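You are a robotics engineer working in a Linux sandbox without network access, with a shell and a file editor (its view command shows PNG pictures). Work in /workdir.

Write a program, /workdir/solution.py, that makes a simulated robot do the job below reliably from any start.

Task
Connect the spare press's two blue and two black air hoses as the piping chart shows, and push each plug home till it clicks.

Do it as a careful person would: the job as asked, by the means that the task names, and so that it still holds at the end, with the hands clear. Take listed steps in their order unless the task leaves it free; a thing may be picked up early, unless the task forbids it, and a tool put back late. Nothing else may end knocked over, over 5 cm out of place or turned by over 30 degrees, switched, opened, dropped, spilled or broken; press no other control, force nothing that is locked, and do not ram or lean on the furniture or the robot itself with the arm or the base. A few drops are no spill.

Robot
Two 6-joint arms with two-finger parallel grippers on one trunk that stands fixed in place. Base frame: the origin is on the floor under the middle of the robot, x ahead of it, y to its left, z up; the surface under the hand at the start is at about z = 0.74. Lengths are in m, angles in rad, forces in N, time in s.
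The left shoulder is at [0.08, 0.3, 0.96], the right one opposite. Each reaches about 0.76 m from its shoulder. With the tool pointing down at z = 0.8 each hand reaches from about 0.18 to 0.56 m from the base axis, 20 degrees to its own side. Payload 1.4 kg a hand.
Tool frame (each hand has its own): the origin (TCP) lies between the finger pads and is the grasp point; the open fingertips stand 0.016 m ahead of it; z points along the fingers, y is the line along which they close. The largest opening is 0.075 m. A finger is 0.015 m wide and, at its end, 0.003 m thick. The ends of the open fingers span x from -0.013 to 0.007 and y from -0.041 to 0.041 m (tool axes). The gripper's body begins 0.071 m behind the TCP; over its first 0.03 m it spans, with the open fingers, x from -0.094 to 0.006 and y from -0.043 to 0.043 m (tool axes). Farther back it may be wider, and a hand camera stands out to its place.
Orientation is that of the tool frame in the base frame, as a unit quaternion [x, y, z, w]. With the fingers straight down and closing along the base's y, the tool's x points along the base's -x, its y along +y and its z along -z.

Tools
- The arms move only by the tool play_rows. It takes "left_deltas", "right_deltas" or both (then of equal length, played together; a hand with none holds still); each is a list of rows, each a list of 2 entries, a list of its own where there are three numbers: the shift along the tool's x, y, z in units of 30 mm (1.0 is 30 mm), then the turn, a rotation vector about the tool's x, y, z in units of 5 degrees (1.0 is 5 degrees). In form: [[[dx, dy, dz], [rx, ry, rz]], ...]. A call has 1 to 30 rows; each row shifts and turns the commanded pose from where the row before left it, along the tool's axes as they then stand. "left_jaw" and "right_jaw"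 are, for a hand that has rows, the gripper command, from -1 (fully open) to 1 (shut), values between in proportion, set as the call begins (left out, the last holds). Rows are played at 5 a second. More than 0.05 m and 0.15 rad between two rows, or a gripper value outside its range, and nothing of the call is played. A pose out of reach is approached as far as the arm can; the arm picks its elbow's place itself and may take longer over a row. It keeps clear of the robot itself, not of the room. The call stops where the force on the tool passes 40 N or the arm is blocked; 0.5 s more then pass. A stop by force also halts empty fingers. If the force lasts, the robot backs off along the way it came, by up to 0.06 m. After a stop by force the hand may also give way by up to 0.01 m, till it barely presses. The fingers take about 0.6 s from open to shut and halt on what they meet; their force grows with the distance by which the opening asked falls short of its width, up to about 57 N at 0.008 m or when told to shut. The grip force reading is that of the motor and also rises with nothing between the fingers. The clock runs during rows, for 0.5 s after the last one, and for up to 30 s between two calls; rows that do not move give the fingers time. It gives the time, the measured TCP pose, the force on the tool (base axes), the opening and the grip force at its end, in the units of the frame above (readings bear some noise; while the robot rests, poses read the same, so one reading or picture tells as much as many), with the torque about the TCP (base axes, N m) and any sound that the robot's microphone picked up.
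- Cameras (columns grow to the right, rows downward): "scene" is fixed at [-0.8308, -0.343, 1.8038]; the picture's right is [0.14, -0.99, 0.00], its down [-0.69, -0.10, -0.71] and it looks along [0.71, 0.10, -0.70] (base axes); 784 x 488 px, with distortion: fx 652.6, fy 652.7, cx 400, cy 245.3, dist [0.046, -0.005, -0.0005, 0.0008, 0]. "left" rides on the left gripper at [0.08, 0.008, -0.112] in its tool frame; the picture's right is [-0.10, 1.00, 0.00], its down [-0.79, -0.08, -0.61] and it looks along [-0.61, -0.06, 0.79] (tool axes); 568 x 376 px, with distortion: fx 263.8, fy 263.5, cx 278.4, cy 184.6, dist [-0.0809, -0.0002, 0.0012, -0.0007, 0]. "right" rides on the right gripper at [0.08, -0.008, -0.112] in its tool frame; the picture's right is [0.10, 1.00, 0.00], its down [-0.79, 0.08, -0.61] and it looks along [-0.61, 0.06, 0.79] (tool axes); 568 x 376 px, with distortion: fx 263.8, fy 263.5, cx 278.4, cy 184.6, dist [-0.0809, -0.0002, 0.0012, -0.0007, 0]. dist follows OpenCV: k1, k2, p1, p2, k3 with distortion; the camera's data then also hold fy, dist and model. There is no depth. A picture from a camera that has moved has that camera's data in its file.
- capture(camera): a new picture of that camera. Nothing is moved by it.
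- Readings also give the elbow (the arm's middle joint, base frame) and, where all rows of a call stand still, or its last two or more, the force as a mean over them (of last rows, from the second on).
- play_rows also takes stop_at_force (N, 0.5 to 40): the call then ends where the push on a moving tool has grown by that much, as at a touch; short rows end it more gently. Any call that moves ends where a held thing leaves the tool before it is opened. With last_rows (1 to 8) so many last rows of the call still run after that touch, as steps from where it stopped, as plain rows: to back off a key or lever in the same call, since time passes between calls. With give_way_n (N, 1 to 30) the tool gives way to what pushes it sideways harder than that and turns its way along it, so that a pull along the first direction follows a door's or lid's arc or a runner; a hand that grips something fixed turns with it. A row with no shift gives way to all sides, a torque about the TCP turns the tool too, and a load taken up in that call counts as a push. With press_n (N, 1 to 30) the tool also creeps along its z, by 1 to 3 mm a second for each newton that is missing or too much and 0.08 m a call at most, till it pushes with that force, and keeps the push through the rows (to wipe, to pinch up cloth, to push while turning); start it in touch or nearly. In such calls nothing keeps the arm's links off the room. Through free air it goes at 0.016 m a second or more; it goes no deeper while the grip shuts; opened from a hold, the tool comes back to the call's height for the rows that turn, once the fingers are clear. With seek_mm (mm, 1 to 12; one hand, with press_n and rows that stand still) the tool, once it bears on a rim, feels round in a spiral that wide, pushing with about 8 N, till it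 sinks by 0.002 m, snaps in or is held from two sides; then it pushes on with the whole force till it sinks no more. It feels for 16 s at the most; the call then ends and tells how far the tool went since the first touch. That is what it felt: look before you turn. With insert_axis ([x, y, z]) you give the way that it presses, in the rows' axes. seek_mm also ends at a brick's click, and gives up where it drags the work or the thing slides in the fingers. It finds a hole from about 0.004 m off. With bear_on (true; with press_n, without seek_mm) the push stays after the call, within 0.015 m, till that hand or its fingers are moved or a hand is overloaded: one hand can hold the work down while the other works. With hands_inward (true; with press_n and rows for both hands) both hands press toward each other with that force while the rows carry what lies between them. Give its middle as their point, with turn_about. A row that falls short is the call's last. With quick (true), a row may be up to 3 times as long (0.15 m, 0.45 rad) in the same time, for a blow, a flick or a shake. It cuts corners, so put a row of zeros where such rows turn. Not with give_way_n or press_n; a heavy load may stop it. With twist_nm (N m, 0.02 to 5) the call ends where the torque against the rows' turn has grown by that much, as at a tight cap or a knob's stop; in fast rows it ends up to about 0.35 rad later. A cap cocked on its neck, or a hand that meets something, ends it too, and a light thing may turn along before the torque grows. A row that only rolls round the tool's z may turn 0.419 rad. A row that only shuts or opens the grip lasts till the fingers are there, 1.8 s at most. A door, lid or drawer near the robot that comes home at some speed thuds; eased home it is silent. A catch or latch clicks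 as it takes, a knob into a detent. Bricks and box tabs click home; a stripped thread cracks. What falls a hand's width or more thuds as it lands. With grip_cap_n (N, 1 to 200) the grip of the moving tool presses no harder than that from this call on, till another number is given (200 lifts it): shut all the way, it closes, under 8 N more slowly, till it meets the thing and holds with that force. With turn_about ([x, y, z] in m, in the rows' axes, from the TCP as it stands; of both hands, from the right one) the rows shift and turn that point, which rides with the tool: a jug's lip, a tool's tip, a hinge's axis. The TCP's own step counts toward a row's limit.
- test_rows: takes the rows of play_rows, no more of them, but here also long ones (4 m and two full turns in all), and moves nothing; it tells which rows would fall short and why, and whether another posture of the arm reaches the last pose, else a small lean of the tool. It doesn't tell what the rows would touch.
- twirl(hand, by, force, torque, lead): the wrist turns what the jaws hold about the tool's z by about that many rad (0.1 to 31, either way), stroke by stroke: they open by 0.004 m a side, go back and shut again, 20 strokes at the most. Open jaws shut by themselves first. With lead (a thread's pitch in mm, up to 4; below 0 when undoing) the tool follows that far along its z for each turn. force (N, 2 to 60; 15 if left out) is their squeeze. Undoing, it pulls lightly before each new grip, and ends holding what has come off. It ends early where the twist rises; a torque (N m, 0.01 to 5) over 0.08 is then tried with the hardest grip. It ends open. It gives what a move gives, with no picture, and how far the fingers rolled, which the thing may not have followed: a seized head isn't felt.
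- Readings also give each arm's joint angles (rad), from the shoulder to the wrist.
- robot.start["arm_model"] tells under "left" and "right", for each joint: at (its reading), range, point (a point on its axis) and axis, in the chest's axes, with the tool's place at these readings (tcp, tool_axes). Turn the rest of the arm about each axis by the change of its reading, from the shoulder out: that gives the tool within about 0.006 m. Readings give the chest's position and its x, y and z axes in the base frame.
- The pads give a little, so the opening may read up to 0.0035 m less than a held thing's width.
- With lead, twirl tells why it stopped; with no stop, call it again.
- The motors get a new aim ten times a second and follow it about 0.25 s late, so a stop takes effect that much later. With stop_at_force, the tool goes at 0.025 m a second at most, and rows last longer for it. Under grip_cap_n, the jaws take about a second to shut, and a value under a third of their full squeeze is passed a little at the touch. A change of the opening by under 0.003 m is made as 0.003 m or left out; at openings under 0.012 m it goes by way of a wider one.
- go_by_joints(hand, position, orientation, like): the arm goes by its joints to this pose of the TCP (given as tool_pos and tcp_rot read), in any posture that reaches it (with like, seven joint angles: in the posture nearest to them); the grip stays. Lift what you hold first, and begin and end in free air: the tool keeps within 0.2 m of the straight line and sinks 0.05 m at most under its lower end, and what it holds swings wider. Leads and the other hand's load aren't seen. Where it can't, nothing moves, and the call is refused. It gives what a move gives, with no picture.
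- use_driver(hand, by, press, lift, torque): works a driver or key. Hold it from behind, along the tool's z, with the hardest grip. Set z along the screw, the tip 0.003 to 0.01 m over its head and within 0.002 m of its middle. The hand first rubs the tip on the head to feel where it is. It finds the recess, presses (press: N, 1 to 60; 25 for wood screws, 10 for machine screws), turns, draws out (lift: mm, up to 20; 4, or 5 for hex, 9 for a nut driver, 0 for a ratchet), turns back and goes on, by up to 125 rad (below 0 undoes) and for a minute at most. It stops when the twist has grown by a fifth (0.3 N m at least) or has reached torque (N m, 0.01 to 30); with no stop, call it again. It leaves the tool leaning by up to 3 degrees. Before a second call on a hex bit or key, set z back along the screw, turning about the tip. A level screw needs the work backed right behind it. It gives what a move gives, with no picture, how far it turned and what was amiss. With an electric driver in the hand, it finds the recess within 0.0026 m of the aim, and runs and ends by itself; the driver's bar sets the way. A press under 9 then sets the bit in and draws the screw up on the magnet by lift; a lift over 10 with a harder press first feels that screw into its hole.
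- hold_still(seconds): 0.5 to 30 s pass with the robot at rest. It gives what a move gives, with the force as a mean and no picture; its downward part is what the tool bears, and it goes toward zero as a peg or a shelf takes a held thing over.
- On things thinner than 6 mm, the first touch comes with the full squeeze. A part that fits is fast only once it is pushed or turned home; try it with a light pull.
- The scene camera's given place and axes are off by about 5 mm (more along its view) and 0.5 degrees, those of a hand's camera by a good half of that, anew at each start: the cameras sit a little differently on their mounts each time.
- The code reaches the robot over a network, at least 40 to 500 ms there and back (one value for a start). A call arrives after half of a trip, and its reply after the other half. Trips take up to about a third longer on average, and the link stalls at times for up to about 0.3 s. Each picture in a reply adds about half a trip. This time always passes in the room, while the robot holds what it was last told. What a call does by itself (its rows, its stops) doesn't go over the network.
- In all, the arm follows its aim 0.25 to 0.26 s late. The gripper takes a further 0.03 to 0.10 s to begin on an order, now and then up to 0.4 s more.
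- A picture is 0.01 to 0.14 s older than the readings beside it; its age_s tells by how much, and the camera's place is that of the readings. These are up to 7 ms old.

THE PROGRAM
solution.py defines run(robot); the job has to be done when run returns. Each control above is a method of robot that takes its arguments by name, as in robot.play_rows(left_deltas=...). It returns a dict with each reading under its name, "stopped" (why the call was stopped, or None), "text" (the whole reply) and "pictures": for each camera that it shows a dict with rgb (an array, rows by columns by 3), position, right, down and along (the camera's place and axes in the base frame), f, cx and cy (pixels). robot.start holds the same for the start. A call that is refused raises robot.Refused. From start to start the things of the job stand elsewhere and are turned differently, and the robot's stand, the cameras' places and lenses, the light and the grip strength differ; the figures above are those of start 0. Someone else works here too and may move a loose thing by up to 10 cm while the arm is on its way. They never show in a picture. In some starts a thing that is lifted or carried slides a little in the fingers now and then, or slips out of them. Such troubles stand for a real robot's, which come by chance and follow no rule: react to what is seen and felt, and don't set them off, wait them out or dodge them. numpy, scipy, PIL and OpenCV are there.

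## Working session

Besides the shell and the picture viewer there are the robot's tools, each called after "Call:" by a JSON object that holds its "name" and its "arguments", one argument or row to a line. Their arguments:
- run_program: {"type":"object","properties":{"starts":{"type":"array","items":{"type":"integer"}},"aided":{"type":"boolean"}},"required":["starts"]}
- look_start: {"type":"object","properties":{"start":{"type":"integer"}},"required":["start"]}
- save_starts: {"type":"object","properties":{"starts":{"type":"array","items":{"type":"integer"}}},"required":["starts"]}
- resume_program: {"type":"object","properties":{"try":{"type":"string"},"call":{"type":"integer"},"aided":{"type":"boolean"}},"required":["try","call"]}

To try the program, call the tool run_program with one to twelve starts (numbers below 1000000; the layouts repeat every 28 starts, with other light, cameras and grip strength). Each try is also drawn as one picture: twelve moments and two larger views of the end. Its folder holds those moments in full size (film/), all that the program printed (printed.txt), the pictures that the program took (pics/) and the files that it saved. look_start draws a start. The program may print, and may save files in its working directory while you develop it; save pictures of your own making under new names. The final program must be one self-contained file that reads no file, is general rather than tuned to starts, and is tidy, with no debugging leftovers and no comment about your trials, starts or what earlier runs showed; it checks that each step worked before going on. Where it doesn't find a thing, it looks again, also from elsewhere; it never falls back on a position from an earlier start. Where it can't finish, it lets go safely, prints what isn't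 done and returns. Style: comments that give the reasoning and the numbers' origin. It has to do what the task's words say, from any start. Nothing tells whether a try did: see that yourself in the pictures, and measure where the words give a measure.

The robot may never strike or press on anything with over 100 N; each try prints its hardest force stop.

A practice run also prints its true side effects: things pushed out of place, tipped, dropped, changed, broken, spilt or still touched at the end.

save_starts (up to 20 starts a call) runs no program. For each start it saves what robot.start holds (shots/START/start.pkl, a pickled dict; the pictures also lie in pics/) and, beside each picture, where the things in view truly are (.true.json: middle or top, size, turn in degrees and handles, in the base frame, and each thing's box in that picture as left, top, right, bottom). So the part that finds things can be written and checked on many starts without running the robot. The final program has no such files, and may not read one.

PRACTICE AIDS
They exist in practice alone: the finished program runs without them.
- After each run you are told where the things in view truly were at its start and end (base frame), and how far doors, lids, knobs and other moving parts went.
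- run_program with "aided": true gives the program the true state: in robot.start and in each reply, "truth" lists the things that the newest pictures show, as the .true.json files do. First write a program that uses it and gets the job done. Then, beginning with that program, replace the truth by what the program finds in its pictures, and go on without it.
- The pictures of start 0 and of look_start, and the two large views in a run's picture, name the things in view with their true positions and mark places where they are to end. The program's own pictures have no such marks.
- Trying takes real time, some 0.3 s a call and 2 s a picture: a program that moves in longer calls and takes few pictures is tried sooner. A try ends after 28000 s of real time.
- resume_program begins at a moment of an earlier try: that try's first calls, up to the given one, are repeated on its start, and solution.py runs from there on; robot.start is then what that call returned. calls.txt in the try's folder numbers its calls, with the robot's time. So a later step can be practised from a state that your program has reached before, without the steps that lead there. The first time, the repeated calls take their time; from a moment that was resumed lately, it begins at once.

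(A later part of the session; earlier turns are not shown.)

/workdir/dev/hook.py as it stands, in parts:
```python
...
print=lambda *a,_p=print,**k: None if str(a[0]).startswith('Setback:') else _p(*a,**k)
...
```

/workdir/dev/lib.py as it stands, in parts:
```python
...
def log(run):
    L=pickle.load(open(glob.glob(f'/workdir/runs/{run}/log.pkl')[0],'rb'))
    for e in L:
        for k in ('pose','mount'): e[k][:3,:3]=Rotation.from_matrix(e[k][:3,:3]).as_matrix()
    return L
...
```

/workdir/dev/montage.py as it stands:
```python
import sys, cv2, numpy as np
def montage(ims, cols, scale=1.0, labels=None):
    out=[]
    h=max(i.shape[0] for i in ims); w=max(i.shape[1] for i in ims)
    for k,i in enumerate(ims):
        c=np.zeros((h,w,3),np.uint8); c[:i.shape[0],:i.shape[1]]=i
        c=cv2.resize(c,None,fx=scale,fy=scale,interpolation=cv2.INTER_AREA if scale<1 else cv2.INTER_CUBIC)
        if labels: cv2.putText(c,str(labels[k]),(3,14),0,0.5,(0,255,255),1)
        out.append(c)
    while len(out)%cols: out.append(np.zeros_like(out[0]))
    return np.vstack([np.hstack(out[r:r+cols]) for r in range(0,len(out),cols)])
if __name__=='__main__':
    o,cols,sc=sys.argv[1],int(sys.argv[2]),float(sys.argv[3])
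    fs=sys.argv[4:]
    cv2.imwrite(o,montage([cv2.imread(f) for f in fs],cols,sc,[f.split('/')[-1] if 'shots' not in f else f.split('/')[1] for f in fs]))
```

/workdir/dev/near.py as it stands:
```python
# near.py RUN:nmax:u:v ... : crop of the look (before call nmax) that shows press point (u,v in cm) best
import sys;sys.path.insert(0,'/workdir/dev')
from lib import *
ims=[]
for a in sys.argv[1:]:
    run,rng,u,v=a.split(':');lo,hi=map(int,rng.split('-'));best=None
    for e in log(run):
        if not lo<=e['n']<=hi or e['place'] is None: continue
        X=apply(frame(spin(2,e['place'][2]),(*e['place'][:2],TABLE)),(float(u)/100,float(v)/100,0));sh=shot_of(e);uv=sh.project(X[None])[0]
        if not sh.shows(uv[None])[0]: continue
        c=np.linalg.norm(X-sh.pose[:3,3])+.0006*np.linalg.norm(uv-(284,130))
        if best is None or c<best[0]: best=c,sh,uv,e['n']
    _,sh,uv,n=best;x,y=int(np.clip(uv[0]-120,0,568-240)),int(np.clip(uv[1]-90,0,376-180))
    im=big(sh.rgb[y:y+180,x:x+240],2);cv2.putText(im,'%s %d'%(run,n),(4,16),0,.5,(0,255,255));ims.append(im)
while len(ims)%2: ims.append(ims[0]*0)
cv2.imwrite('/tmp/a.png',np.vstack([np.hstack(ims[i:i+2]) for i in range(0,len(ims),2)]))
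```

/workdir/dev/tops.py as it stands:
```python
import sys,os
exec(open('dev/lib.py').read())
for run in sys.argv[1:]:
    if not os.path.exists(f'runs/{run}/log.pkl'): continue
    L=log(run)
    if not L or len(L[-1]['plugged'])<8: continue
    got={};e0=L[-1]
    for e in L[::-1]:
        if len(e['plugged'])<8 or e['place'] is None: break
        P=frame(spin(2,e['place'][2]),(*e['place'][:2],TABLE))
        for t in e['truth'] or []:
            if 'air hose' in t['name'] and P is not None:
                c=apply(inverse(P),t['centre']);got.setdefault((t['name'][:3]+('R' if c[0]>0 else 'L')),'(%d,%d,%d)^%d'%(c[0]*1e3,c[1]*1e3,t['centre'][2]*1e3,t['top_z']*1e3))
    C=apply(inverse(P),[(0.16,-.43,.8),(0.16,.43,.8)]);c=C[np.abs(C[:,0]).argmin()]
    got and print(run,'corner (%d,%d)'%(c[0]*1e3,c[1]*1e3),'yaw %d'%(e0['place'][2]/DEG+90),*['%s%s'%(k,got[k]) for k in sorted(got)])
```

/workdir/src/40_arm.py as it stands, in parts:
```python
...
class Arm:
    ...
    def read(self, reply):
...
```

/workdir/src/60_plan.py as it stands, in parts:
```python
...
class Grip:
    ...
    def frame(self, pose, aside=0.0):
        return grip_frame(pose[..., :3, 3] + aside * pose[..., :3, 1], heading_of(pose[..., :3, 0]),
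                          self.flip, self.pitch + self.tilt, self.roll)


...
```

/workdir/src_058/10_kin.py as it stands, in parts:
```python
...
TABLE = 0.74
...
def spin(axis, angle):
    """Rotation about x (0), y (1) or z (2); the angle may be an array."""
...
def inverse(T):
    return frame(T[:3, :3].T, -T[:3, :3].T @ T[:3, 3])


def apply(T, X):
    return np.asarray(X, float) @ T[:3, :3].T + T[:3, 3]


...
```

```bash
cd /workdir; cat src/50_bench.py; sed -n 30,95p src/65_hands.py
```

```text
# ---------------------------------------------------------------- what stands where

SHOULDERS = np.array([[(0.06 - x, y - half, 0), (0.06 + x, y + half, top)] for y in (-0.3, 0.3)
                      for x, half, top in ((0.046, 0.048, 1.1), (0.03, 0.1, 0.885))])  # as test_rows has them
POSTS = np.array([[(-0.06, -0.06, 0), (0.06, 0.06, 2.0)], *SHOULDERS])  # these can't be passed overhead
# The chart stands somewhere within these, in the press's frame. It leans back at 54 degrees.
CHART_BOXES = np.array([[(-0.27, 0.07 + 0.72 * rise, 0), (0.27, 0.45, rise)] for rise in np.arange(0.015, 0.28, 0.025)])
CELL, CORNER, CELLS = 2.5 * MM, np.array([-0.6, -1.1]), (640, 880)
GRID = np.dstack([*np.moveaxis(CORNER + CELL * np.moveaxis(np.indices(CELLS), 0, -1), -1, 0), np.full(CELLS, LYING_Z)])
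TRAVEL_Z = 0.85  # the fingertips then pass over seated plugs and all of the press but its knob


def cells_of(X):
    i = np.clip((X[..., :2] - CORNER) / CELL + 0.5, 0, np.array(CELLS) - 1).astype(int)
    return i[..., 0], i[..., 1]


def behind_platform(plug, camera):
    """Whether the platform hides part of a plug at that frame from the camera, or nearly so."""
    return hidden_by(PLATFORM[None], apply(plug, patch((-16, 8), (-8, 8))), camera[:3, 3], 8 * MM).any()


def lowest_tip(pose, opening):
    """How high the lowest corner of the fingertips is."""
    return apply(pose, [(x, s * opening / 2, FINGERTIP) for x in (-0.007, FINGER_BACK) for s in (-1, 1)])[:, 2].min()


def hand_points(hand, poses, opening):
    """Points on the underside of the hand and its camera at these frames."""
    z = np.r_[16:-45:-6, -53, -62] * MM
    thick, far = (np.interp(-z, -FINGER[:, 0], FINGER[:, i]) for i in (1, 2))
    far = np.minimum(far, -0.0185 + 0.95 * z)  # the slanting edge as it collides is straight
    points = [np.c_[FINGER_BACK + (far - FINGER_BACK) * k, s * (opening / 2 + thick * (1 - 0.7 * k)), z]
              for s in (-1, 1) for k in (0, 0.5, 1)]
    points.append([(x, y, -0.071) for x in np.linspace(-0.094, 0.006, 5) for y in (-0.05, -0.025, 0, 0.025, 0.05)])
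    ball = unit([(x, y, z) for x in (-1, 0, 1) for y in (-1, 0, 1) for z in (0, 1) if x or y or z])
    points += [(0.084, 0, -0.117) + 0.022 * ball, [(0.03, 0, -0.11), (0.05, 0, -0.11)]]
    R, p = poses[..., :3, :3], poses[..., :3, 3]
    # A wrist motor sticks out on the side away from the shoulder.
    wrist = p - R @ WRIST_TO_TCP
    motor = wrist + 0.11 * level(heading_of(wrist - arm_base(hand))) - 0.04 * UP
    return np.concatenate([np.vstack(points) @ np.swapaxes(R, -1, -2) + p[..., None, :], motor[..., None, :]], -2)


def gaps_to(boxes, X):
    x, y, z = np.moveaxis(X.astype(np.float32), -1, 0)
    for low, high in np.float32(boxes):
        across, along = np.maximum(low[0] - x, x - high[0]), np.maximum(low[1] - y, y - high[1])
        yield np.hypot(across.clip(0), along.clip(0)) + np.maximum(across, along).clip(max=0), z - high[2]


def body_room(hand, q, opening):
    """How far the hand is from the robot's own body, which the robot judges by its readings."""
    points = hand_points(hand, tool_frame(hand, q), opening)
    motor = np.linalg.norm(points - arm_base(hand), axis=-1) - 0.069  # the shoulder's
    return np.min([motor, *(np.maximum(*gap) for gap in gaps_to([PLATFORM, *POSTS], points))], axis=(0, -1))


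class Bench:
    """Keeps the press's place and both arms' joint offsets up to date from the pictures (a Kalman filter),
    and knows how high things stand everywhere."""

    PRESS, ARM = slice(18, 21), {'left': slice(0, 9), 'right': slice(9, 18)}

    def __init__(self, robot):
        self.arms = {hand: Arm(robot, hand) for hand in SIDE}
        self.place = None  # x, y and yaw of the press
        unsure = np.r_[np.array([0.6, 0.9, 0.8, 3, 2, 3]) * DEG, np.array([3, 4, 2]) * MM]
        self.spread = np.diag(np.r_[unsure, unsure, 0.05, 0.05, 0.2] ** 2)
        self.plugged = set()
        self.chart = None  # the press's frame when it was found: the chart stands behind that
        self.loose, self.failed = [], []  # the plugs on the table, and the grips that have failed
        self.ground = {name: np.zeros(CELLS, np.float32) for name in ('seen', 'table', *COLOURS)}  # as last seen

    @property
    def press(self):
        return frame(spin(2, self.place[2]), (*self.place[:2], TABLE))

    def expect(self, arm):
        """The camera's frame relative to the press, and how that changes with the unknowns."""
        def view(change):
            x, y, yaw = self.place + change[self.PRESS]
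            camera = arm.pose_with(arm.error + change[self.ARM[arm.hand]]) @ arm.mount
            return inverse(frame(spin(2, yaw), (x, y, TABLE))) @ camera
        expected = view(np.zeros(21))
        return expected, np.array([untwist(inverse(expected) @ view(1e-5 * e)) for e in np.eye(21)]).T / 1e-5

    def learn(self, miss, H, noise):
        gain = self.spread @ H.T @ np.linalg.inv(H @ self.spread @ H.T + noise)
        change = gain @ miss
        self.spread -= gain @ H @ self.spread
        self.place = self.place + change[self.PRESS]
        for arm in self.arms.values():
            arm.error = arm.error + change[self.ARM[arm.hand]]

    def doubt_press(self, distance):
        self.spread[self.PRESS, self.PRESS] += np.diag([distance, distance, distance / 0.15]) ** 2

    def press_slid(self, u, distance):
        """Pushed near one end, the press turns about a point beyond its middle, as pictures of it show."""
        self.place = self.place + distance * np.r_[0.5 * self.press[:2, 1], np.sign(u) / 0.4]
        self.doubt_press(0.003 + 0.3 * abs(distance))

    def doubt_arm(self, arm):
        """The offsets change a little with the posture."""
        own = self.ARM[arm.hand]
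        self.spread[own, own] += np.diag(np.array([0.02, 0.06, 0.06, 0.15, 0.15, 0.1, 0, 0, 0]) * DEG) ** 2

    def observe(self, arm, shot, search=False):
        """Finds the press in the picture and learns from it. Returns the camera's frame relative to it, or None."""
        unmodelled, fit = spread_of(0.3 * DEG, 1.2 * MM), None
        if self.place is not None:
            expected, H = self.expect(arm)
            spread = H @ self.spread @ H.T + unmodelled
            fit = fit_press(shot, [expected], expected, 4 * spread, self.plugged)
            in_view = shot.shows(shot.project(PRESS_EDGES.point, expected)).mean()
            search |= in_view > 0.6 and not behind_platform(self.press, shot.pose) and np.linalg.norm(expected[:3, 3]) < 0.45
            if fit is None and in_view > 0.2:
                near = np.random.default_rng(0).multivariate_normal(np.zeros(6), 2 * spread + spread_of(DEG, 4 * MM), 1500)
                fit = fit_press(shot, climb(shot, expected @ twist(near), 30), expected, 25 * spread, self.plugged)
        if fit is None and search:
            starts = search_press(shot)
            fit = fit_press(shot, starts, starts[0], spread_of(5 * DEG, 0.03), self.plugged, 60) if len(starts) else None
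            if fit is not None:
                press = shot.pose @ inverse(fit[0])
                if press[2, 2] < np.cos(12 * DEG) or abs(press[2, 3] - TABLE) > 0.05:
                    return None
                self.place = np.r_[press[:2, 3], heading_of(press[:3, 0])]
                self.chart = self.press if self.chart is None else self.chart
                self.doubt_press(0.03)
        if fit is None:
            return None
        seen, noise = fit[0], np.linalg.inv(fit[1] + np.linalg.inv(spread_of(5 * DEG, 0.03))) + unmodelled
        expected, H = self.expect(arm)
        miss = untwist(inverse(expected) @ seen)
        if miss @ np.linalg.solve(H @ self.spread @ H.T + noise, miss) > 40:
            self.doubt_press(0.01)  # too far off for chance: it has been moved
        self.learn(miss, H, noise)
        shot.pose = arm.pose @ arm.mount
        return seen

    def touched_table(self, arm, surely):
        """Learns from fingertips that rest on the table; unless that is sure, they may rest on a hose."""
        def height(change):
            return lowest_tip(arm.pose_with(arm.error + change[self.ARM[arm.hand]]), arm.opening)
        now = height(np.zeros(21))
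        H = np.array([[(height(1e-5 * e) - now) / 1e-5 for e in np.eye(21)]])
        self.doubt_arm(arm)
        if now - TABLE < (9 if surely else 2) * MM + 2 * np.sqrt(H @ self.spread @ H.T):
            self.learn(np.array([TABLE - now]), H, np.eye(1) * (0.5 * MM) ** 2)

    def look(self, arm, search=False):
        shot = arm.look()
        shot.view = self.observe(arm, shot, search)
        if self.place is not None and arm.held is None:
            self.note_table(shot)
        return shot

    def in_sight(self, shot, X, pose=None):
        """Which points the picture shows, near enough and not behind the press or the platform."""
        pose = shot.pose if pose is None else pose
        eye, back = pose[:3, 3], inverse(self.press)
        seen = shot.shows(shot.project(X, pose)) & (np.linalg.norm(X - eye, axis=1) < min(0.52, 2.4 * (eye[2] - TABLE)))
        seen[seen] = ~hidden_by(PLATFORM[None], X[seen], eye, 4 * MM)
        seen[seen] = ~hidden_by(PRESS_BOXES[1:], apply(back, X[seen]), apply(back, eye), MM)
        return seen

    def note_table(self, shot):
        """Enters what lies on the table in this picture, in place of what was known there."""
        low, high = (cells_of(shot.pose[:3, 3] + d) for d in (-0.42, 0.42))
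        window = np.s_[low[0]:high[0], low[1]:high[1]]
        places = GRID[window]
        seen = self.in_sight(shot, places.reshape(-1, 3)).reshape(places.shape[:2])
        uv, ground = shot.project(places[seen]), {}
        for name in ('table', 'metal', *COLOURS):
            ground[name] = np.zeros(seen.shape, np.float32)
            ground[name][seen] = sample(shot.maps[name], uv)
        for name, known in self.ground.items():
            known[window][seen] = ground[name][seen] if name in ground else 1
        old = [plug for plug in self.loose if not self.in_sight(shot, apply(plug.pose, patch((-32, 0, 30), (-14, 14)))).all()
               and self.ground['table'][cells_of(apply(plug.pose, patch(range(-15, 11, 5), (-5, 0, 5))))].mean() < 0.85]
        # The platform's dark edge may look like a plug's collar.
        new = [plug for plug in spot_plugs(shot, places, ground)
               if not self.is_seated(shot, plug) and not behind_platform(plug.pose, shot.pose)]
        for plug in new:
            same = [other for other in old if other.colour == plug.colour and np.linalg.norm(other.place - plug.place) < 0.03]
            if same:
                old.remove(min(same, key=lambda other: np.linalg.norm(other.place - plug.place)))
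        known, self.loose = old + sorted(new, key=lambda plug: plug.score), []
        for colour in COLOURS:  # where there seem to be too many, the newest and clearest are believed
            self.loose += [plug for plug in reversed(known) if plug.colour == colour][:self.unplugged(colour)]

    def unplugged(self, colour):
        return sum(COLOUR_OF[port] == colour for port in PORT_U if port not in self.plugged)

    def trace(self, plug):
        """Follows the plug's hose over the map, as the best of many smooth paths along its colour.

        Returns the path, and the side of the plug to which the hose bends: 1 for its left, -1 for its right.
        """
        likely = blur(np.maximum(self.ground[plug.colour], 0.25 * (1 - self.ground['table'])), 0.8).clip(0, 0.5)
        paths, start = apply(plug.pose, [[(-TIP, 0, 0)]]), heading_of(-plug.pose[:3, 0])
        headings, scores, turns = np.array([start]), np.zeros(1), np.arange(-28, 29, 7) * DEG
        for along in np.arange(0, HOSE_LENGTH, 0.008) / HOSE_LENGTH:
            parent, turn = np.repeat(np.arange(len(paths)), len(turns)), np.tile(turns, len(paths))
            headings = headings[parent] + turn
            ends = paths[parent, -1] + 0.008 * level(headings)
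            stiffness = 0.3 if 0.35 < along < 0.65 else 3  # it bends mostly in the middle
            scores = scores[parent] + sample(likely, ((ends[:, :2] - CORNER) / CELL)[:, ::-1]) - stiffness * turn ** 2
            order = np.argsort(-scores)
            _, first = np.unique(np.c_[(*cells_of(ends), np.rint(headings / 0.25))][order], axis=0, return_index=True)
            keep = order[np.sort(first)[:600]]
            paths, headings, scores = np.concatenate([paths[parent[keep]], ends[keep, None]], 1), headings[keep], scores[keep]
        best = np.argmax(scores + 2 * np.any([np.linalg.norm(paths[:, -1] - other.place, axis=1) < 0.03 for other in self.loose
                                              if other.colour == plug.colour and other is not plug], axis=0))
        return paths[best], 1 if headings[best] < start else -1

    def stretches(self, colour, path, farthest):
        """Places at which a hose can be pinched, up to that far along the path from its plug."""
        for i in range(round(farthest / 0.008), 4, -2):
            pose = frame(spin(2, heading_of(path[i - 2] - path[i + 2])), path[i])
            beside = apply(pose, patch(range(-24, 5, 4), (-17, -14, -11, -8, 8, 11, 14, 17)))
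            if self.ground[colour][cells_of(path[i - 2:i + 3])].mean() > 0.2:
                yield Stretch(colour, pose, path, 0.008 * i, 4 * (1 - self.ground['table'][cells_of(beside)].mean()))

    def forget_hose(self, colour, path):
        """Takes the hose along this path off the map, as it is about to be moved."""
        gone = [other for other in self.loose if other.colour == colour
                and min(np.linalg.norm(apply(other.pose, (-TIP, 0, 0)) - path[0]) + 0.02, np.linalg.norm(other.place - path[-1])) < 0.03]
        self.loose = [other for other in self.loose if other not in gone]
        hose = np.zeros(CELLS, np.uint8)
        for X in (path, *(apply(other.pose, patch((-20, 20), (0,))) for other in gone)):
            cv2.polylines(hose, [np.c_[cells_of(X)][:, ::-1].astype(np.int32)], False, 1, 7)
        self.ground['table'][hose > 0], self.ground[colour][hose > 0] = 1, 0

    def failures(self, grip):
        """A cost for trying again where a grip has failed, most of all in the same way."""
        return sum(1.5 + ((old.hand, old.flip) == (grip.hand, grip.flip)) + (old.pitch == grip.pitch) for old in self.failed
                   if np.linalg.norm(old.plug.place - grip.plug.place) < 0.015)

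    def is_seated(self, shot, plug):
        """Whether what was taken for a plug on the table is one in a port, in the same line of sight."""
        eye = shot.pose[:3, 3]
        return any(np.linalg.norm(np.cross(apply(self.press, mouth(port) - [0, 0.01, 0]) - eye, unit(plug.place - eye))) < 0.012
                   for port in self.plugged)

    def gaps(self, X, port=None):
        """For each box that the hands must keep off: how far the points lie beside it, and how far above its top.

        The fitting of the port that is being worked on is left out.
        """
        yield from gaps_to([PLATFORM], X)
        if self.place is not None:
            fittings = [[mouth(other) - [RING, 0.04 * (other in self.plugged), PORT_Z], mouth(other) + [RING, 0.013, RING]]
                        for other in PORT_U if other != port]
            yield from gaps_to([*PRESS_BOXES, *fittings], apply(inverse(self.press), X))
            yield from gaps_to(CHART_BOXES, apply(inverse(self.chart), X))

    def too_low(self, hand, poses, opening, margin):
        """By how much the hand at these frames has to rise to keep the margin; below 0 where it is clear."""
        return np.max([np.where(beside < margin, margin - above, -1).max(-1)
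                       for beside, above in self.gaps(hand_points(hand, poses, opening))], axis=0)

    def room(self, X, port=None):
        """How far points are from the nearest fixture."""
        return np.min([np.maximum(*gap) for gap in self.gaps(X, port)], axis=0)

    def clearance(self, hand, poses, opening, port=None):
        """How far the hand at these frames is from the nearest fixture; -1 where the arm can't reach."""
        kept, q = np.full(poses.shape[:-2], -1.0), self.arms[hand].angles(poses)
        reached = joint_room(q) > 0.05
        kept[reached] = np.minimum(self.room(hand_points(hand, poses[reached], opening), port).min(-1),
                                   body_room(hand, q[reached], opening))
        return kept

    def route(self, arm, start, goal, opening, height, lane=None):
        """Frames round the shoulder from above the start to above the goal, at that height at least.

        With lane, they keep that far in front of the press's middle while they pass it, and go round
        the platform rather than over it, where a carried hose would stay lying.
        """
        ends = np.array([polar(arm.hand, start), polar(arm.hand, goal)])
        way = np.linspace(*ends, int(np.abs((ends[1] - ends[0]) / [0.06, 0.02, 1, 0.12, 0.12, 0.12]).max()) + 3)
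        if lane is not None:
            detours = np.arange(-0.3, 0.1, 0.005)
            tried = way[1:-1, None] + detours[:, None] * [0, 1, 0, 0, 0, 0]
            tried[..., 2] = np.maximum(tried[..., 2], height)
            poses = from_polar(arm.hand, tried)
            u, v, _ = np.moveaxis(apply(inverse(self.press), poses[..., :3, 3]), -1, 0)
            cost = (np.abs(detours) + 3 * (v + lane - 2 * (np.abs(u) - 0.24).clip(0)).clip(0) + 30 * (0.215 - tried[..., 1]).clip(0)
                    + 10 * self.too_low(arm.hand, poses, opening, 0.018).clip(0))
            way[1:-1, 1] += detours[cost.argmin(1)]
        floor = way[:, 2] + self.too_low(arm.hand, from_polar(arm.hand, way), opening, 0.02 if lane is None else 0.01)
        way[:, 2] = np.maximum(way[:, 2], ndimage.maximum_filter1d(np.maximum(floor, height), 7))
        for _ in range(25):  # up there the arm reaches less far, and the wrist bends down less
            q = arm.angles(from_polar(arm.hand, way))
            way[:, 1] += 0.004 * (body_room(arm.hand, q, opening) < 0.004) - 0.01 * ~(q[:, 2] > JOINT_LOW[2] - 0.05)
            way[:, 4] += 2 * DEG * (q[:, 3] > JOINT_HIGH[3] - 0.06)
        return from_polar(arm.hand, way)

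    def travel(self, arm, goal, opening=None, height=TRAVEL_Z, lane=None, step=0.04):
        """Takes the hand up, round its shoulder and down to the frame."""
        poses = self.route(arm, arm.pose, goal, max(arm.opening, opening or 0), height, lane)
        if poses[0, 2, 3] > arm.pose[2, 3] + 0.005:
            # It rises straight at first, since the fingers may stand between things.
            clear = shifted(arm.pose, min(poses[0, 2, 3] - arm.pose[2, 3], 0.11) * UP)
            rise = np.array([between(arm.pose, clear, 0.25), between(arm.pose, clear, 0.6), between(clear, poses[0], 0.5)])
            arm.follow([*rise[~np.isnan(arm.angles(rise)).any(1)], poses[0]])
        arm.follow(poses[1:], step, opening)
        if poses[-1, 2, 3] > goal[2, 3] + 0.005:
            arm.settle(poses[-1], 0.004, tries=1)
            arm.follow([between(poses[-1], goal, 0.5), goal], 0.015)
        self.doubt_arm(arm)

    def park(self, arm):
        """Puts an arm out of the other's way, if it isn't."""
        if arm.pose[1, 3] * SIDE[arm.hand] < 0.26 or arm.pose[2, 3] < 0.93:
            self.travel(arm, from_polar(arm.hand, np.array([SIDE[arm.hand] * 15 * DEG, 0.23, 0.99, 0, 0, 0])))

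    def use(self, hand):
        self.park(self.arms['left' if hand == 'right' else 'right'])
        return self.arms[hand]
        if found > 0.4:
            plug.pose = pose
        return plug, bool(close) or found > 0.4

    def touch_down(self, goal):
        """Lowers the hand in small steps till it no longer follows. Returns whether it has met something."""
        arm = self.arm
        for height in np.arange(4, -22, -3.5) * MM:
            for down in (0, 2.5, 5):  # friction alone may hold it up against a few newtons
                before = arm.pose[2, 3]
                arm.follow([shifted(goal, height * UP)], 0.012, free=False, down=down)
                if before - arm.pose[2, 3] > (1.2 + 0.3 * bool(down)) * MM or arm.pose[2, 3] < goal[2, 3] + height + 2.5 * MM:
                    break
            else:
                arm.follow([shifted(goal, (height + MM) * UP)], 0.012, free=False)
                return True
        return False

    def take(self, to_seat=False):
        bench, arm, grip = self.bench, self.arm, self.grip
        plug = grip.plug
        bench.travel(arm, shifted(grip.frame(plug.pose), HOVER * UP), 0.03)
        plug, showed = self.sight(plug, 0.035)
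        if not showed:
            raise Setback('the plug is not where it was')
        grip.plug = plug
        opening, aside = plug.faces[0] - plug.faces[1], np.mean(plug.faces)
        goal = grip.frame(plug.pose, aside)
        if bench.clearance(arm.hand, goal[None], opening)[0] < MM:
            raise Setback('there is no room for the hand')
        arm.follow([shifted(goal, 0.045 * UP), shifted(goal, 0.024 * UP)], 0.015, opening)
        plug, _ = self.sight(plug, 0.015)
        for attempt in range(4):
            if attempt:
                arm.follow([shifted(arm.pose, 0.016 * UP)], 0.012)
            goal = grip.frame(plug.pose, aside)
            arm.settle(shifted(goal, 0.016 * UP), 1.2 * MM)
            arm.follow([shifted(goal, 0.008 * UP)], 0.012, free=False)
            if not self.touch_down(goal):
                raise Setback('the fingers find no table')
            if bench.room(arm.pose[:3, 3] - 0.01 * UP) > 0.012:
                bench.touched_table(arm, grip.plug.crowding < 0.25)
            plug, _ = self.sight(plug, 0.015)
            if to_seat:  # an arched hose lifts the plug's tail, and the hand has no room to make up for that at the port
                for grip.tilt in np.clip(np.arcsin(plug.pose[2, 0]), -12 * DEG - grip.pitch, 0) * np.array([1, 0.5, 0]):
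                    if bench.clearance(arm.hand, grip.frame(plug.pose, aside)[None], opening)[0] > 2 * MM:
                        break
            miss = untwist(inverse(arm.pose) @ grip.frame(plug.pose, aside))
            if abs(miss[3]) < 2.5 * MM and abs(miss[4]) < 4 * MM and abs(miss[2]) < 10 * DEG and abs(miss[1]) < 6 * DEG:
                break
        bench.forget_hose(self.colour, bench.trace(plug)[0])
        # The plug lies on what the fingertips rest on, which may be other hoses.
        ray = unit(plug.place - (arm.pose @ arm.mount)[:3, 3])
        guess = inverse(arm.pose) @ shifted(plug.pose, ray / ray[2] * (lowest_tip(arm.pose, arm.opening) - TABLE))
        arm.grip(SHUT)
        # The pads centre the plug and turn it along themselves.
        along = unit(guess[:3, 0] * [1, 0, 1])
        across = np.array([0, np.sign(guess[1, 1]), 0])
        arm.held = frame(np.c_[along, across, np.cross(along, across)], guess[:3, 3] * [1, 0, 1])
        if not self.holds:
            raise Setback('the fingers hold no plug, or more than one')
        arm.follow([shifted(arm.pose, z * UP) for z in (0.015, 0.04)], 0.012)
        if behind_platform(arm.pose @ arm.held, arm.pose @ arm.mount):
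            arm.follow([shifted(arm.pose, 0.04 * UP)], 0.012)
        shot = arm.look()  # out of the hand's deep shadow
        arm.held, found = fit_plug(shot, self.colour, arm.mount, arm.held, PINCHED)
```

```bash
cd /workdir; python3 - <<'E'
import cv2,numpy as np
ims=[]
for f in ['08_854s','09_1005s','10_1237s','11_1420s']:
    im=cv2.imread(f'runs/059_start74/film/{f}.png');print(im.shape)
    h,w=im.shape[:2]
    c=im[int(h*.42):int(h*.80),int(w*.48):int(w*.76)]
    ims.append(cv2.resize(c,None,fx=2.6,fy=2.6,interpolation=cv2.INTER_CUBIC))
cv2.imwrite('/tmp/b.png',np.vstack([np.hstack(ims[:2]),np.hstack(ims[2:])]))
E
python3 dev/near.py 059_start74:456-468:12:-13 059_start74:565-582:12:-13 059_start74:615-640:12:-13 059_start74:780-830:12:-13; python3 dev/tops.py $(ls runs | grep -E '^05[4-9]')
```

```text
(400, 640, 3)
(400, 640, 3)
(400, 640, 3)
(400, 640, 3)
054_start10 corner (397,-359) yaw 3 blaL(-62,-159,773)^785 blaR(90,-170,767)^785 bluL(-117,-164,773)^786 bluR(77,-151,784)^787
054_start25 corner (95,-133) yaw -41 blaL(-63,-165,775)^787 blaR(106,-173,782)^789 bluL(-95,-163,773)^793 bluR(89,-150,775)^785
054_start44 corner (82,-125) yaw -46 blaL(-62,-160,781)^786 blaR(107,-167,776)^787 bluL(-112,-163,767)^786 bluR(82,-150,769)^785
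055_start25 corner (93,-128) yaw -38 blaL(-57,-160,775)^787 blaR(111,-169,782)^789 bluL(-89,-156,773)^793 bluR(95,-146,775)^785
056_start25 corner (93,-128) yaw -37 blaL(-67,-164,775)^787 blaR(101,-173,782)^789 bluL(-100,-161,773)^793 bluR(85,-150,775)^785
057_start15 corner (-415,-386) yaw -1 blaL(-57,-160,774)^785 blaR(93,-169,768)^785 bluL(-111,-165,778)^786 bluR(82,-153,784)^787
057_start19 corner (417,-399) yaw 5 blaL(-61,-160,775)^785 blaR(94,-169,771)^785 bluL(-118,-164,780)^787 bluR(78,-156,784)^788
057_start23 corner (-427,-344) yaw 1 blaL(-60,-161,771)^785 blaR(80,-168,767)^786 bluL(-114,-165,777)^785 bluR(80,-153,774)^786
057_start26 corner (-53,-143) yaw 52 blaL(-62,-161,774)^785 blaR(82,-172,779)^785 bluL(-115,-167,778)^786 bluR(82,-154,781)^788
057_start27 corner (126,-140) yaw -48 blaL(-61,-164,781)^786 blaR(98,-172,775)^786 bluL(-114,-166,768)^786 bluR(90,-144,772)^785
058_start56 corner (119,-139) yaw -29 blaL(-59,-161,771)^785 blaR(105,-169,776)^785 bluL(-113,-164,769)^786 bluR(96,-138,789)^796
058_start58 corner (411,-377) yaw 2 blaL(-60,-161,774)^785 blaR(85,-170,775)^785 bluL(-114,-166,779)^786 bluR(86,-154,781)^789
058_start59 corner (99,-152) yaw -32 blaL(-59,-162,785)^788 blaR(99,-172,780)^786 bluL(-112,-165,773)^785 bluR(86,-151,774)^785
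058_start61 corner (117,-145) yaw -30 blaL(-62,-163,785)^791 blaR(97,-172,781)^786 bluL(-115,-167,773)^786 bluR(88,-147,774)^785
058_start62 corner (-354,-372) yaw -5 blaL(-58,-158,775)^785 blaR(50,-129,770)^786 bluL(-111,-163,779)^785 bluR(85,-152,784)^786
058_start65 corner (-36,-119) yaw 40 blaL(-65,-152,773)^785 blaR(80,-166,779)^785 bluL(-118,-160,778)^786 bluR(78,-149,782)^788
059_start11 corner (-18,-129) yaw 35 blaL(-56,-155,775)^785 blaR(94,-171,781)^785 bluL(-110,-163,777)^785 bluR(84,-151,775)^786
059_start56 corner (116,-144) yaw -28 blaL(-59,-162,772)^785 blaR(101,-170,784)^788 bluL(-112,-166,778)^786 bluR(88,-147,778)^786
059_start57 corner (-68,-138) yaw 48 blaL(-64,-158,767)^785 blaR(99,-172,783)^787 bluL(-110,-169,773)^786 bluR(83,-154,778)^786
059_start59 corner (97,-135) yaw -32 blaL(-61,-162,770)^785 blaR(107,-167,773)^787 bluL(-114,-165,777)^785 bluR(87,-148,777)^786
059_start63 corner (367,-414) yaw 12 blaL(-53,-161,766)^785 blaR(110,-169,777)^786 bluL(-109,-164,776)^786 bluR(86,-150,772)^786
059_start74 corner (64,-145) yaw -40 blaL(-57,-165,775)^785 blaR(130,-163,807)^836 bluL(-111,-167,774)^786 bluR(108,-149,807)^853Traceback (most recent call last):
  File "/workdir/dev/near.py", line 13, in <module>
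    _,sh,uv,n=best;x,y=int(np.clip(uv[0]-120,0,568-240)),int(np.clip(uv[1]-90,0,376-180))
    ^^^^^^^^^
TypeError: cannot unpack non-iterable NoneType object
```

View /tmp/b.png

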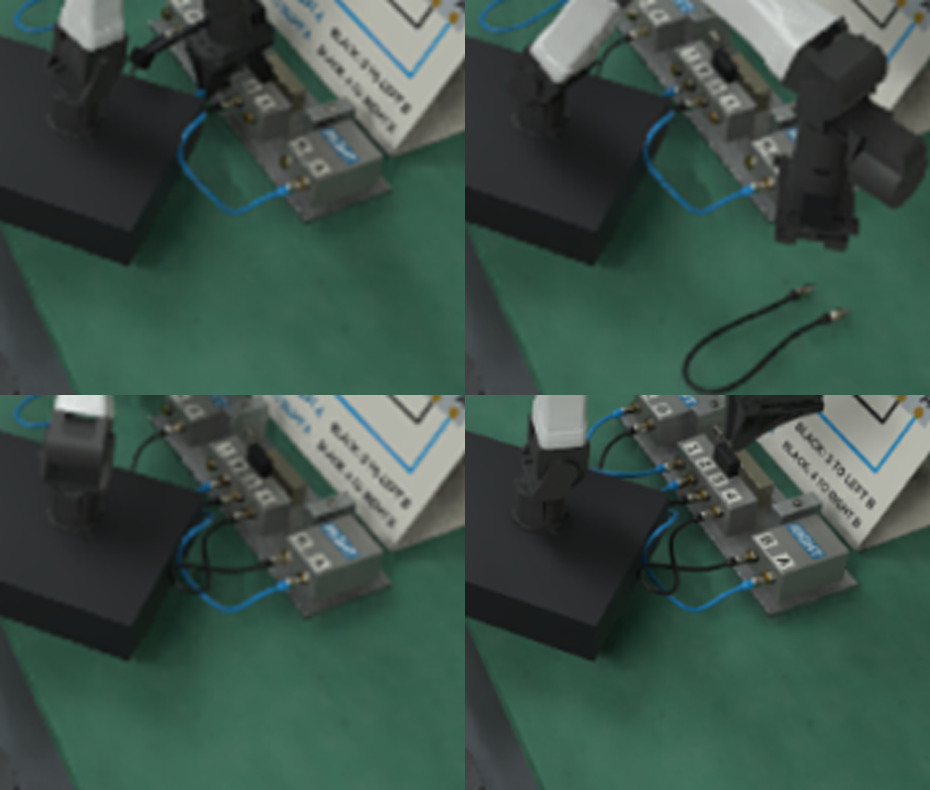

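View /tmp/a.png

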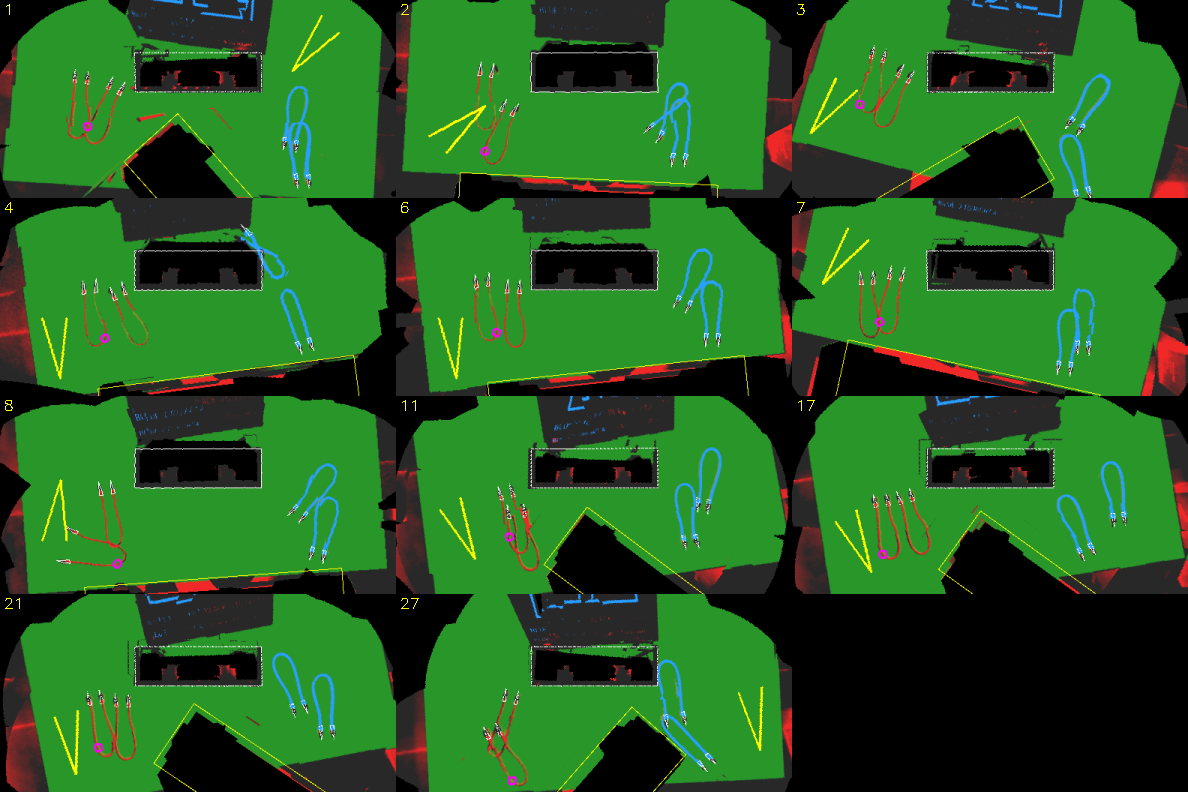

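```bash
cd /workdir; cat > dev/belly.py <<'E'
# belly.py RUN...: hose middle and top over the seating of the inner right-hand plugs
import sys,os,re
exec(open('dev/lib.py').read())
for run in sys.argv[1:]:
    L=log(run)
    for port,col in (('2','blue'),('4','black')):
        idx=[i for i,e in enumerate(L) if port in e['plugged']]
        if not idx: continue
        i=idx[0];j=i-1
        while L[j].get('held') is not None or j>i-3: j-=1
        out=[]
        for e in L[j-1:i+2]:
            P=frame(spin(2,e['place'][2]),(*e['place'][:2],TABLE));h=apply(inverse(P),e['pose'][:3,3])*1e3
            for t in e['truth'] or []:
                if 'air hose' in t['name'] and col in t['name']:
                    c=apply(inverse(P),t['centre'])*1e3
                    if c[0]>0: out.append('h%d,%d:(%d,%d,%d)^%d'%(h[0],h[2]+740,c[0],c[1],c[2]+740,t['top_z']*1e3))
        print(run[-7:],port,*out[:6],'..',*out[-1:])
E
python3 dev/belly.py 059_start74 058_start56 059_start56 059_start59 058_start61 056_start25 054_start44 057_start27 057_start15
```

```text
start74 2 h361,868:(247,-211,753)^783 h363,846:(247,-211,753)^783 h364,883:(246,-212,767)^784 h-3,937:(117,-158,824)^866 h-5,910:(109,-155,822)^869 h-5,885:(104,-152,815)^863 .. h-167,1069:(101,-147,814)^861
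start74 4 h231,878:(193,-194,777)^797 h232,854:(193,-194,777)^798 h233,893:(193,-195,789)^797 h59,941:(128,-171,822)^839 h216,1067:(122,-162,807)^837 h224,1069:(122,-162,807)^837 .. h224,1069:(122,-162,807)^837
start56 2 h251,870:(218,-195,755)^784 h252,848:(218,-195,755)^784 h254,887:(220,-194,767)^786 h-6,941:(104,-143,804)^837 h-8,915:(103,-144,798)^810 h-8,891:(103,-145,792)^805 .. h86,1063:(96,-138,789)^796
start56 4 h273,881:(217,-182,754)^784 h273,858:(217,-182,754)^784 h273,895:(215,-182,766)^784 h63,950:(140,-153,804)^837 h64,925:(142,-150,807)^829 h65,902:(139,-149,812)^853 .. h188,1073:(142,-148,795)^809
start56 2 h253,872:(216,-206,755)^785 h255,848:(216,-206,755)^785 h258,887:(219,-206,768)^785 h-2,945:(103,-146,802)^837 h-5,916:(103,-147,796)^808 h-4,893:(103,-147,791)^804 .. h-145,1071:(88,-146,785)^788
start56 4 h244,881:(196,-196,757)^786 h249,857:(196,-196,757)^786 h249,897:(198,-196,772)^786 h59,949:(134,-157,804)^838 h59,923:(135,-157,802)^818 h60,902:(134,-157,799)^818 .. h139,1070:(101,-170,784)^788
start59 2 h252,875:(222,-186,755)^785 h254,852:(222,-185,755)^785 h255,889:(225,-185,767)^785 h-6,943:(101,-146,802)^836 h-10,915:(99,-146,797)^808 h-10,893:(97,-145,792)^803 .. h-156,1073:(93,-139,791)^797
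start59 4 h221,892:(168,-191,757)^787 h223,870:(168,-191,757)^787 h226,911:(173,-190,769)^788 h57,958:(128,-161,797)^838 h56,930:(129,-162,801)^818 h57,908:(130,-160,799)^819 .. h106,1072:(108,-167,773)^787
start61 2 h259,851:(213,-208,755)^784 h257,851:(213,-208,755)^784 h257,891:(213,-208,767)^784 h-1,945:(104,-148,803)^836 h-7,918:(101,-147,796)^809 h-6,895:(100,-148,791)^803 .. h-137,1076:(88,-147,782)^786
start61 4 h245,875:(198,-200,756)^786 h247,852:(198,-200,756)^786 h253,894:(203,-198,772)^789 h61,943:(135,-159,803)^835 h59,920:(134,-159,801)^814 h60,894:(134,-158,797)^818 .. h242,1073:(97,-172,782)^786
start25 2 h-102,957:(88,-146,775)^785 .. h-102,957:(88,-146,775)^785
start25 4 h-102,957:(104,-169,782)^789 .. h-102,957:(104,-169,782)^789
start44 2 h264,854:(216,-194,757)^784 h263,854:(215,-194,757)^784 h264,891:(218,-193,768)^784 h1,937:(92,-141,793)^837 h-5,912:(89,-140,790)^809 h-4,886:(90,-141,786)^798 .. h-129,1078:(81,-151,774)^786
start44 4 h200,875:(198,-174,756)^785 h206,853:(198,-174,756)^785 h205,893:(198,-175,767)^786 h59,952:(125,-159,804)^845 h143,1076:(107,-167,776)^787 h62,1074:(107,-167,776)^787 .. h62,1074:(107,-167,776)^787
start27 2 h268,851:(228,-189,755)^785 h265,851:(228,-189,755)^785 h265,890:(229,-189,767)^785 h2,938:(112,-147,802)^831 h-4,917:(106,-145,797)^810 h-5,890:(105,-146,789)^801 .. h190,1072:(90,-143,780)^786
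start27 4 h231,884:(189,-188,756)^786 h233,860:(189,-188,756)^786 h235,899:(192,-187,768)^786 h64,951:(147,-153,802)^835 h61,927:(145,-152,799)^812 h61,902:(145,-152,792)^801 .. h95,1073:(98,-172,777)^786
start15 2 h240,876:(216,-191,755)^785 h242,853:(216,-191,755)^785 h241,892:(217,-192,769)^785 h-13,948:(88,-165,807)^841 h-6,916:(90,-162,790)^806 h-11,903:(88,-160,784)^793 .. h156,1057:(82,-153,784)^787
start15 4 h212,876:(172,-196,754)^785 h214,853:(172,-196,754)^785 h215,892:(174,-195,766)^786 h56,947:(94,-176,786)^840 h54,919:(95,-175,776)^811 h55,894:(102,-179,767)^785 .. h258,1076:(96,-168,768)^786
```

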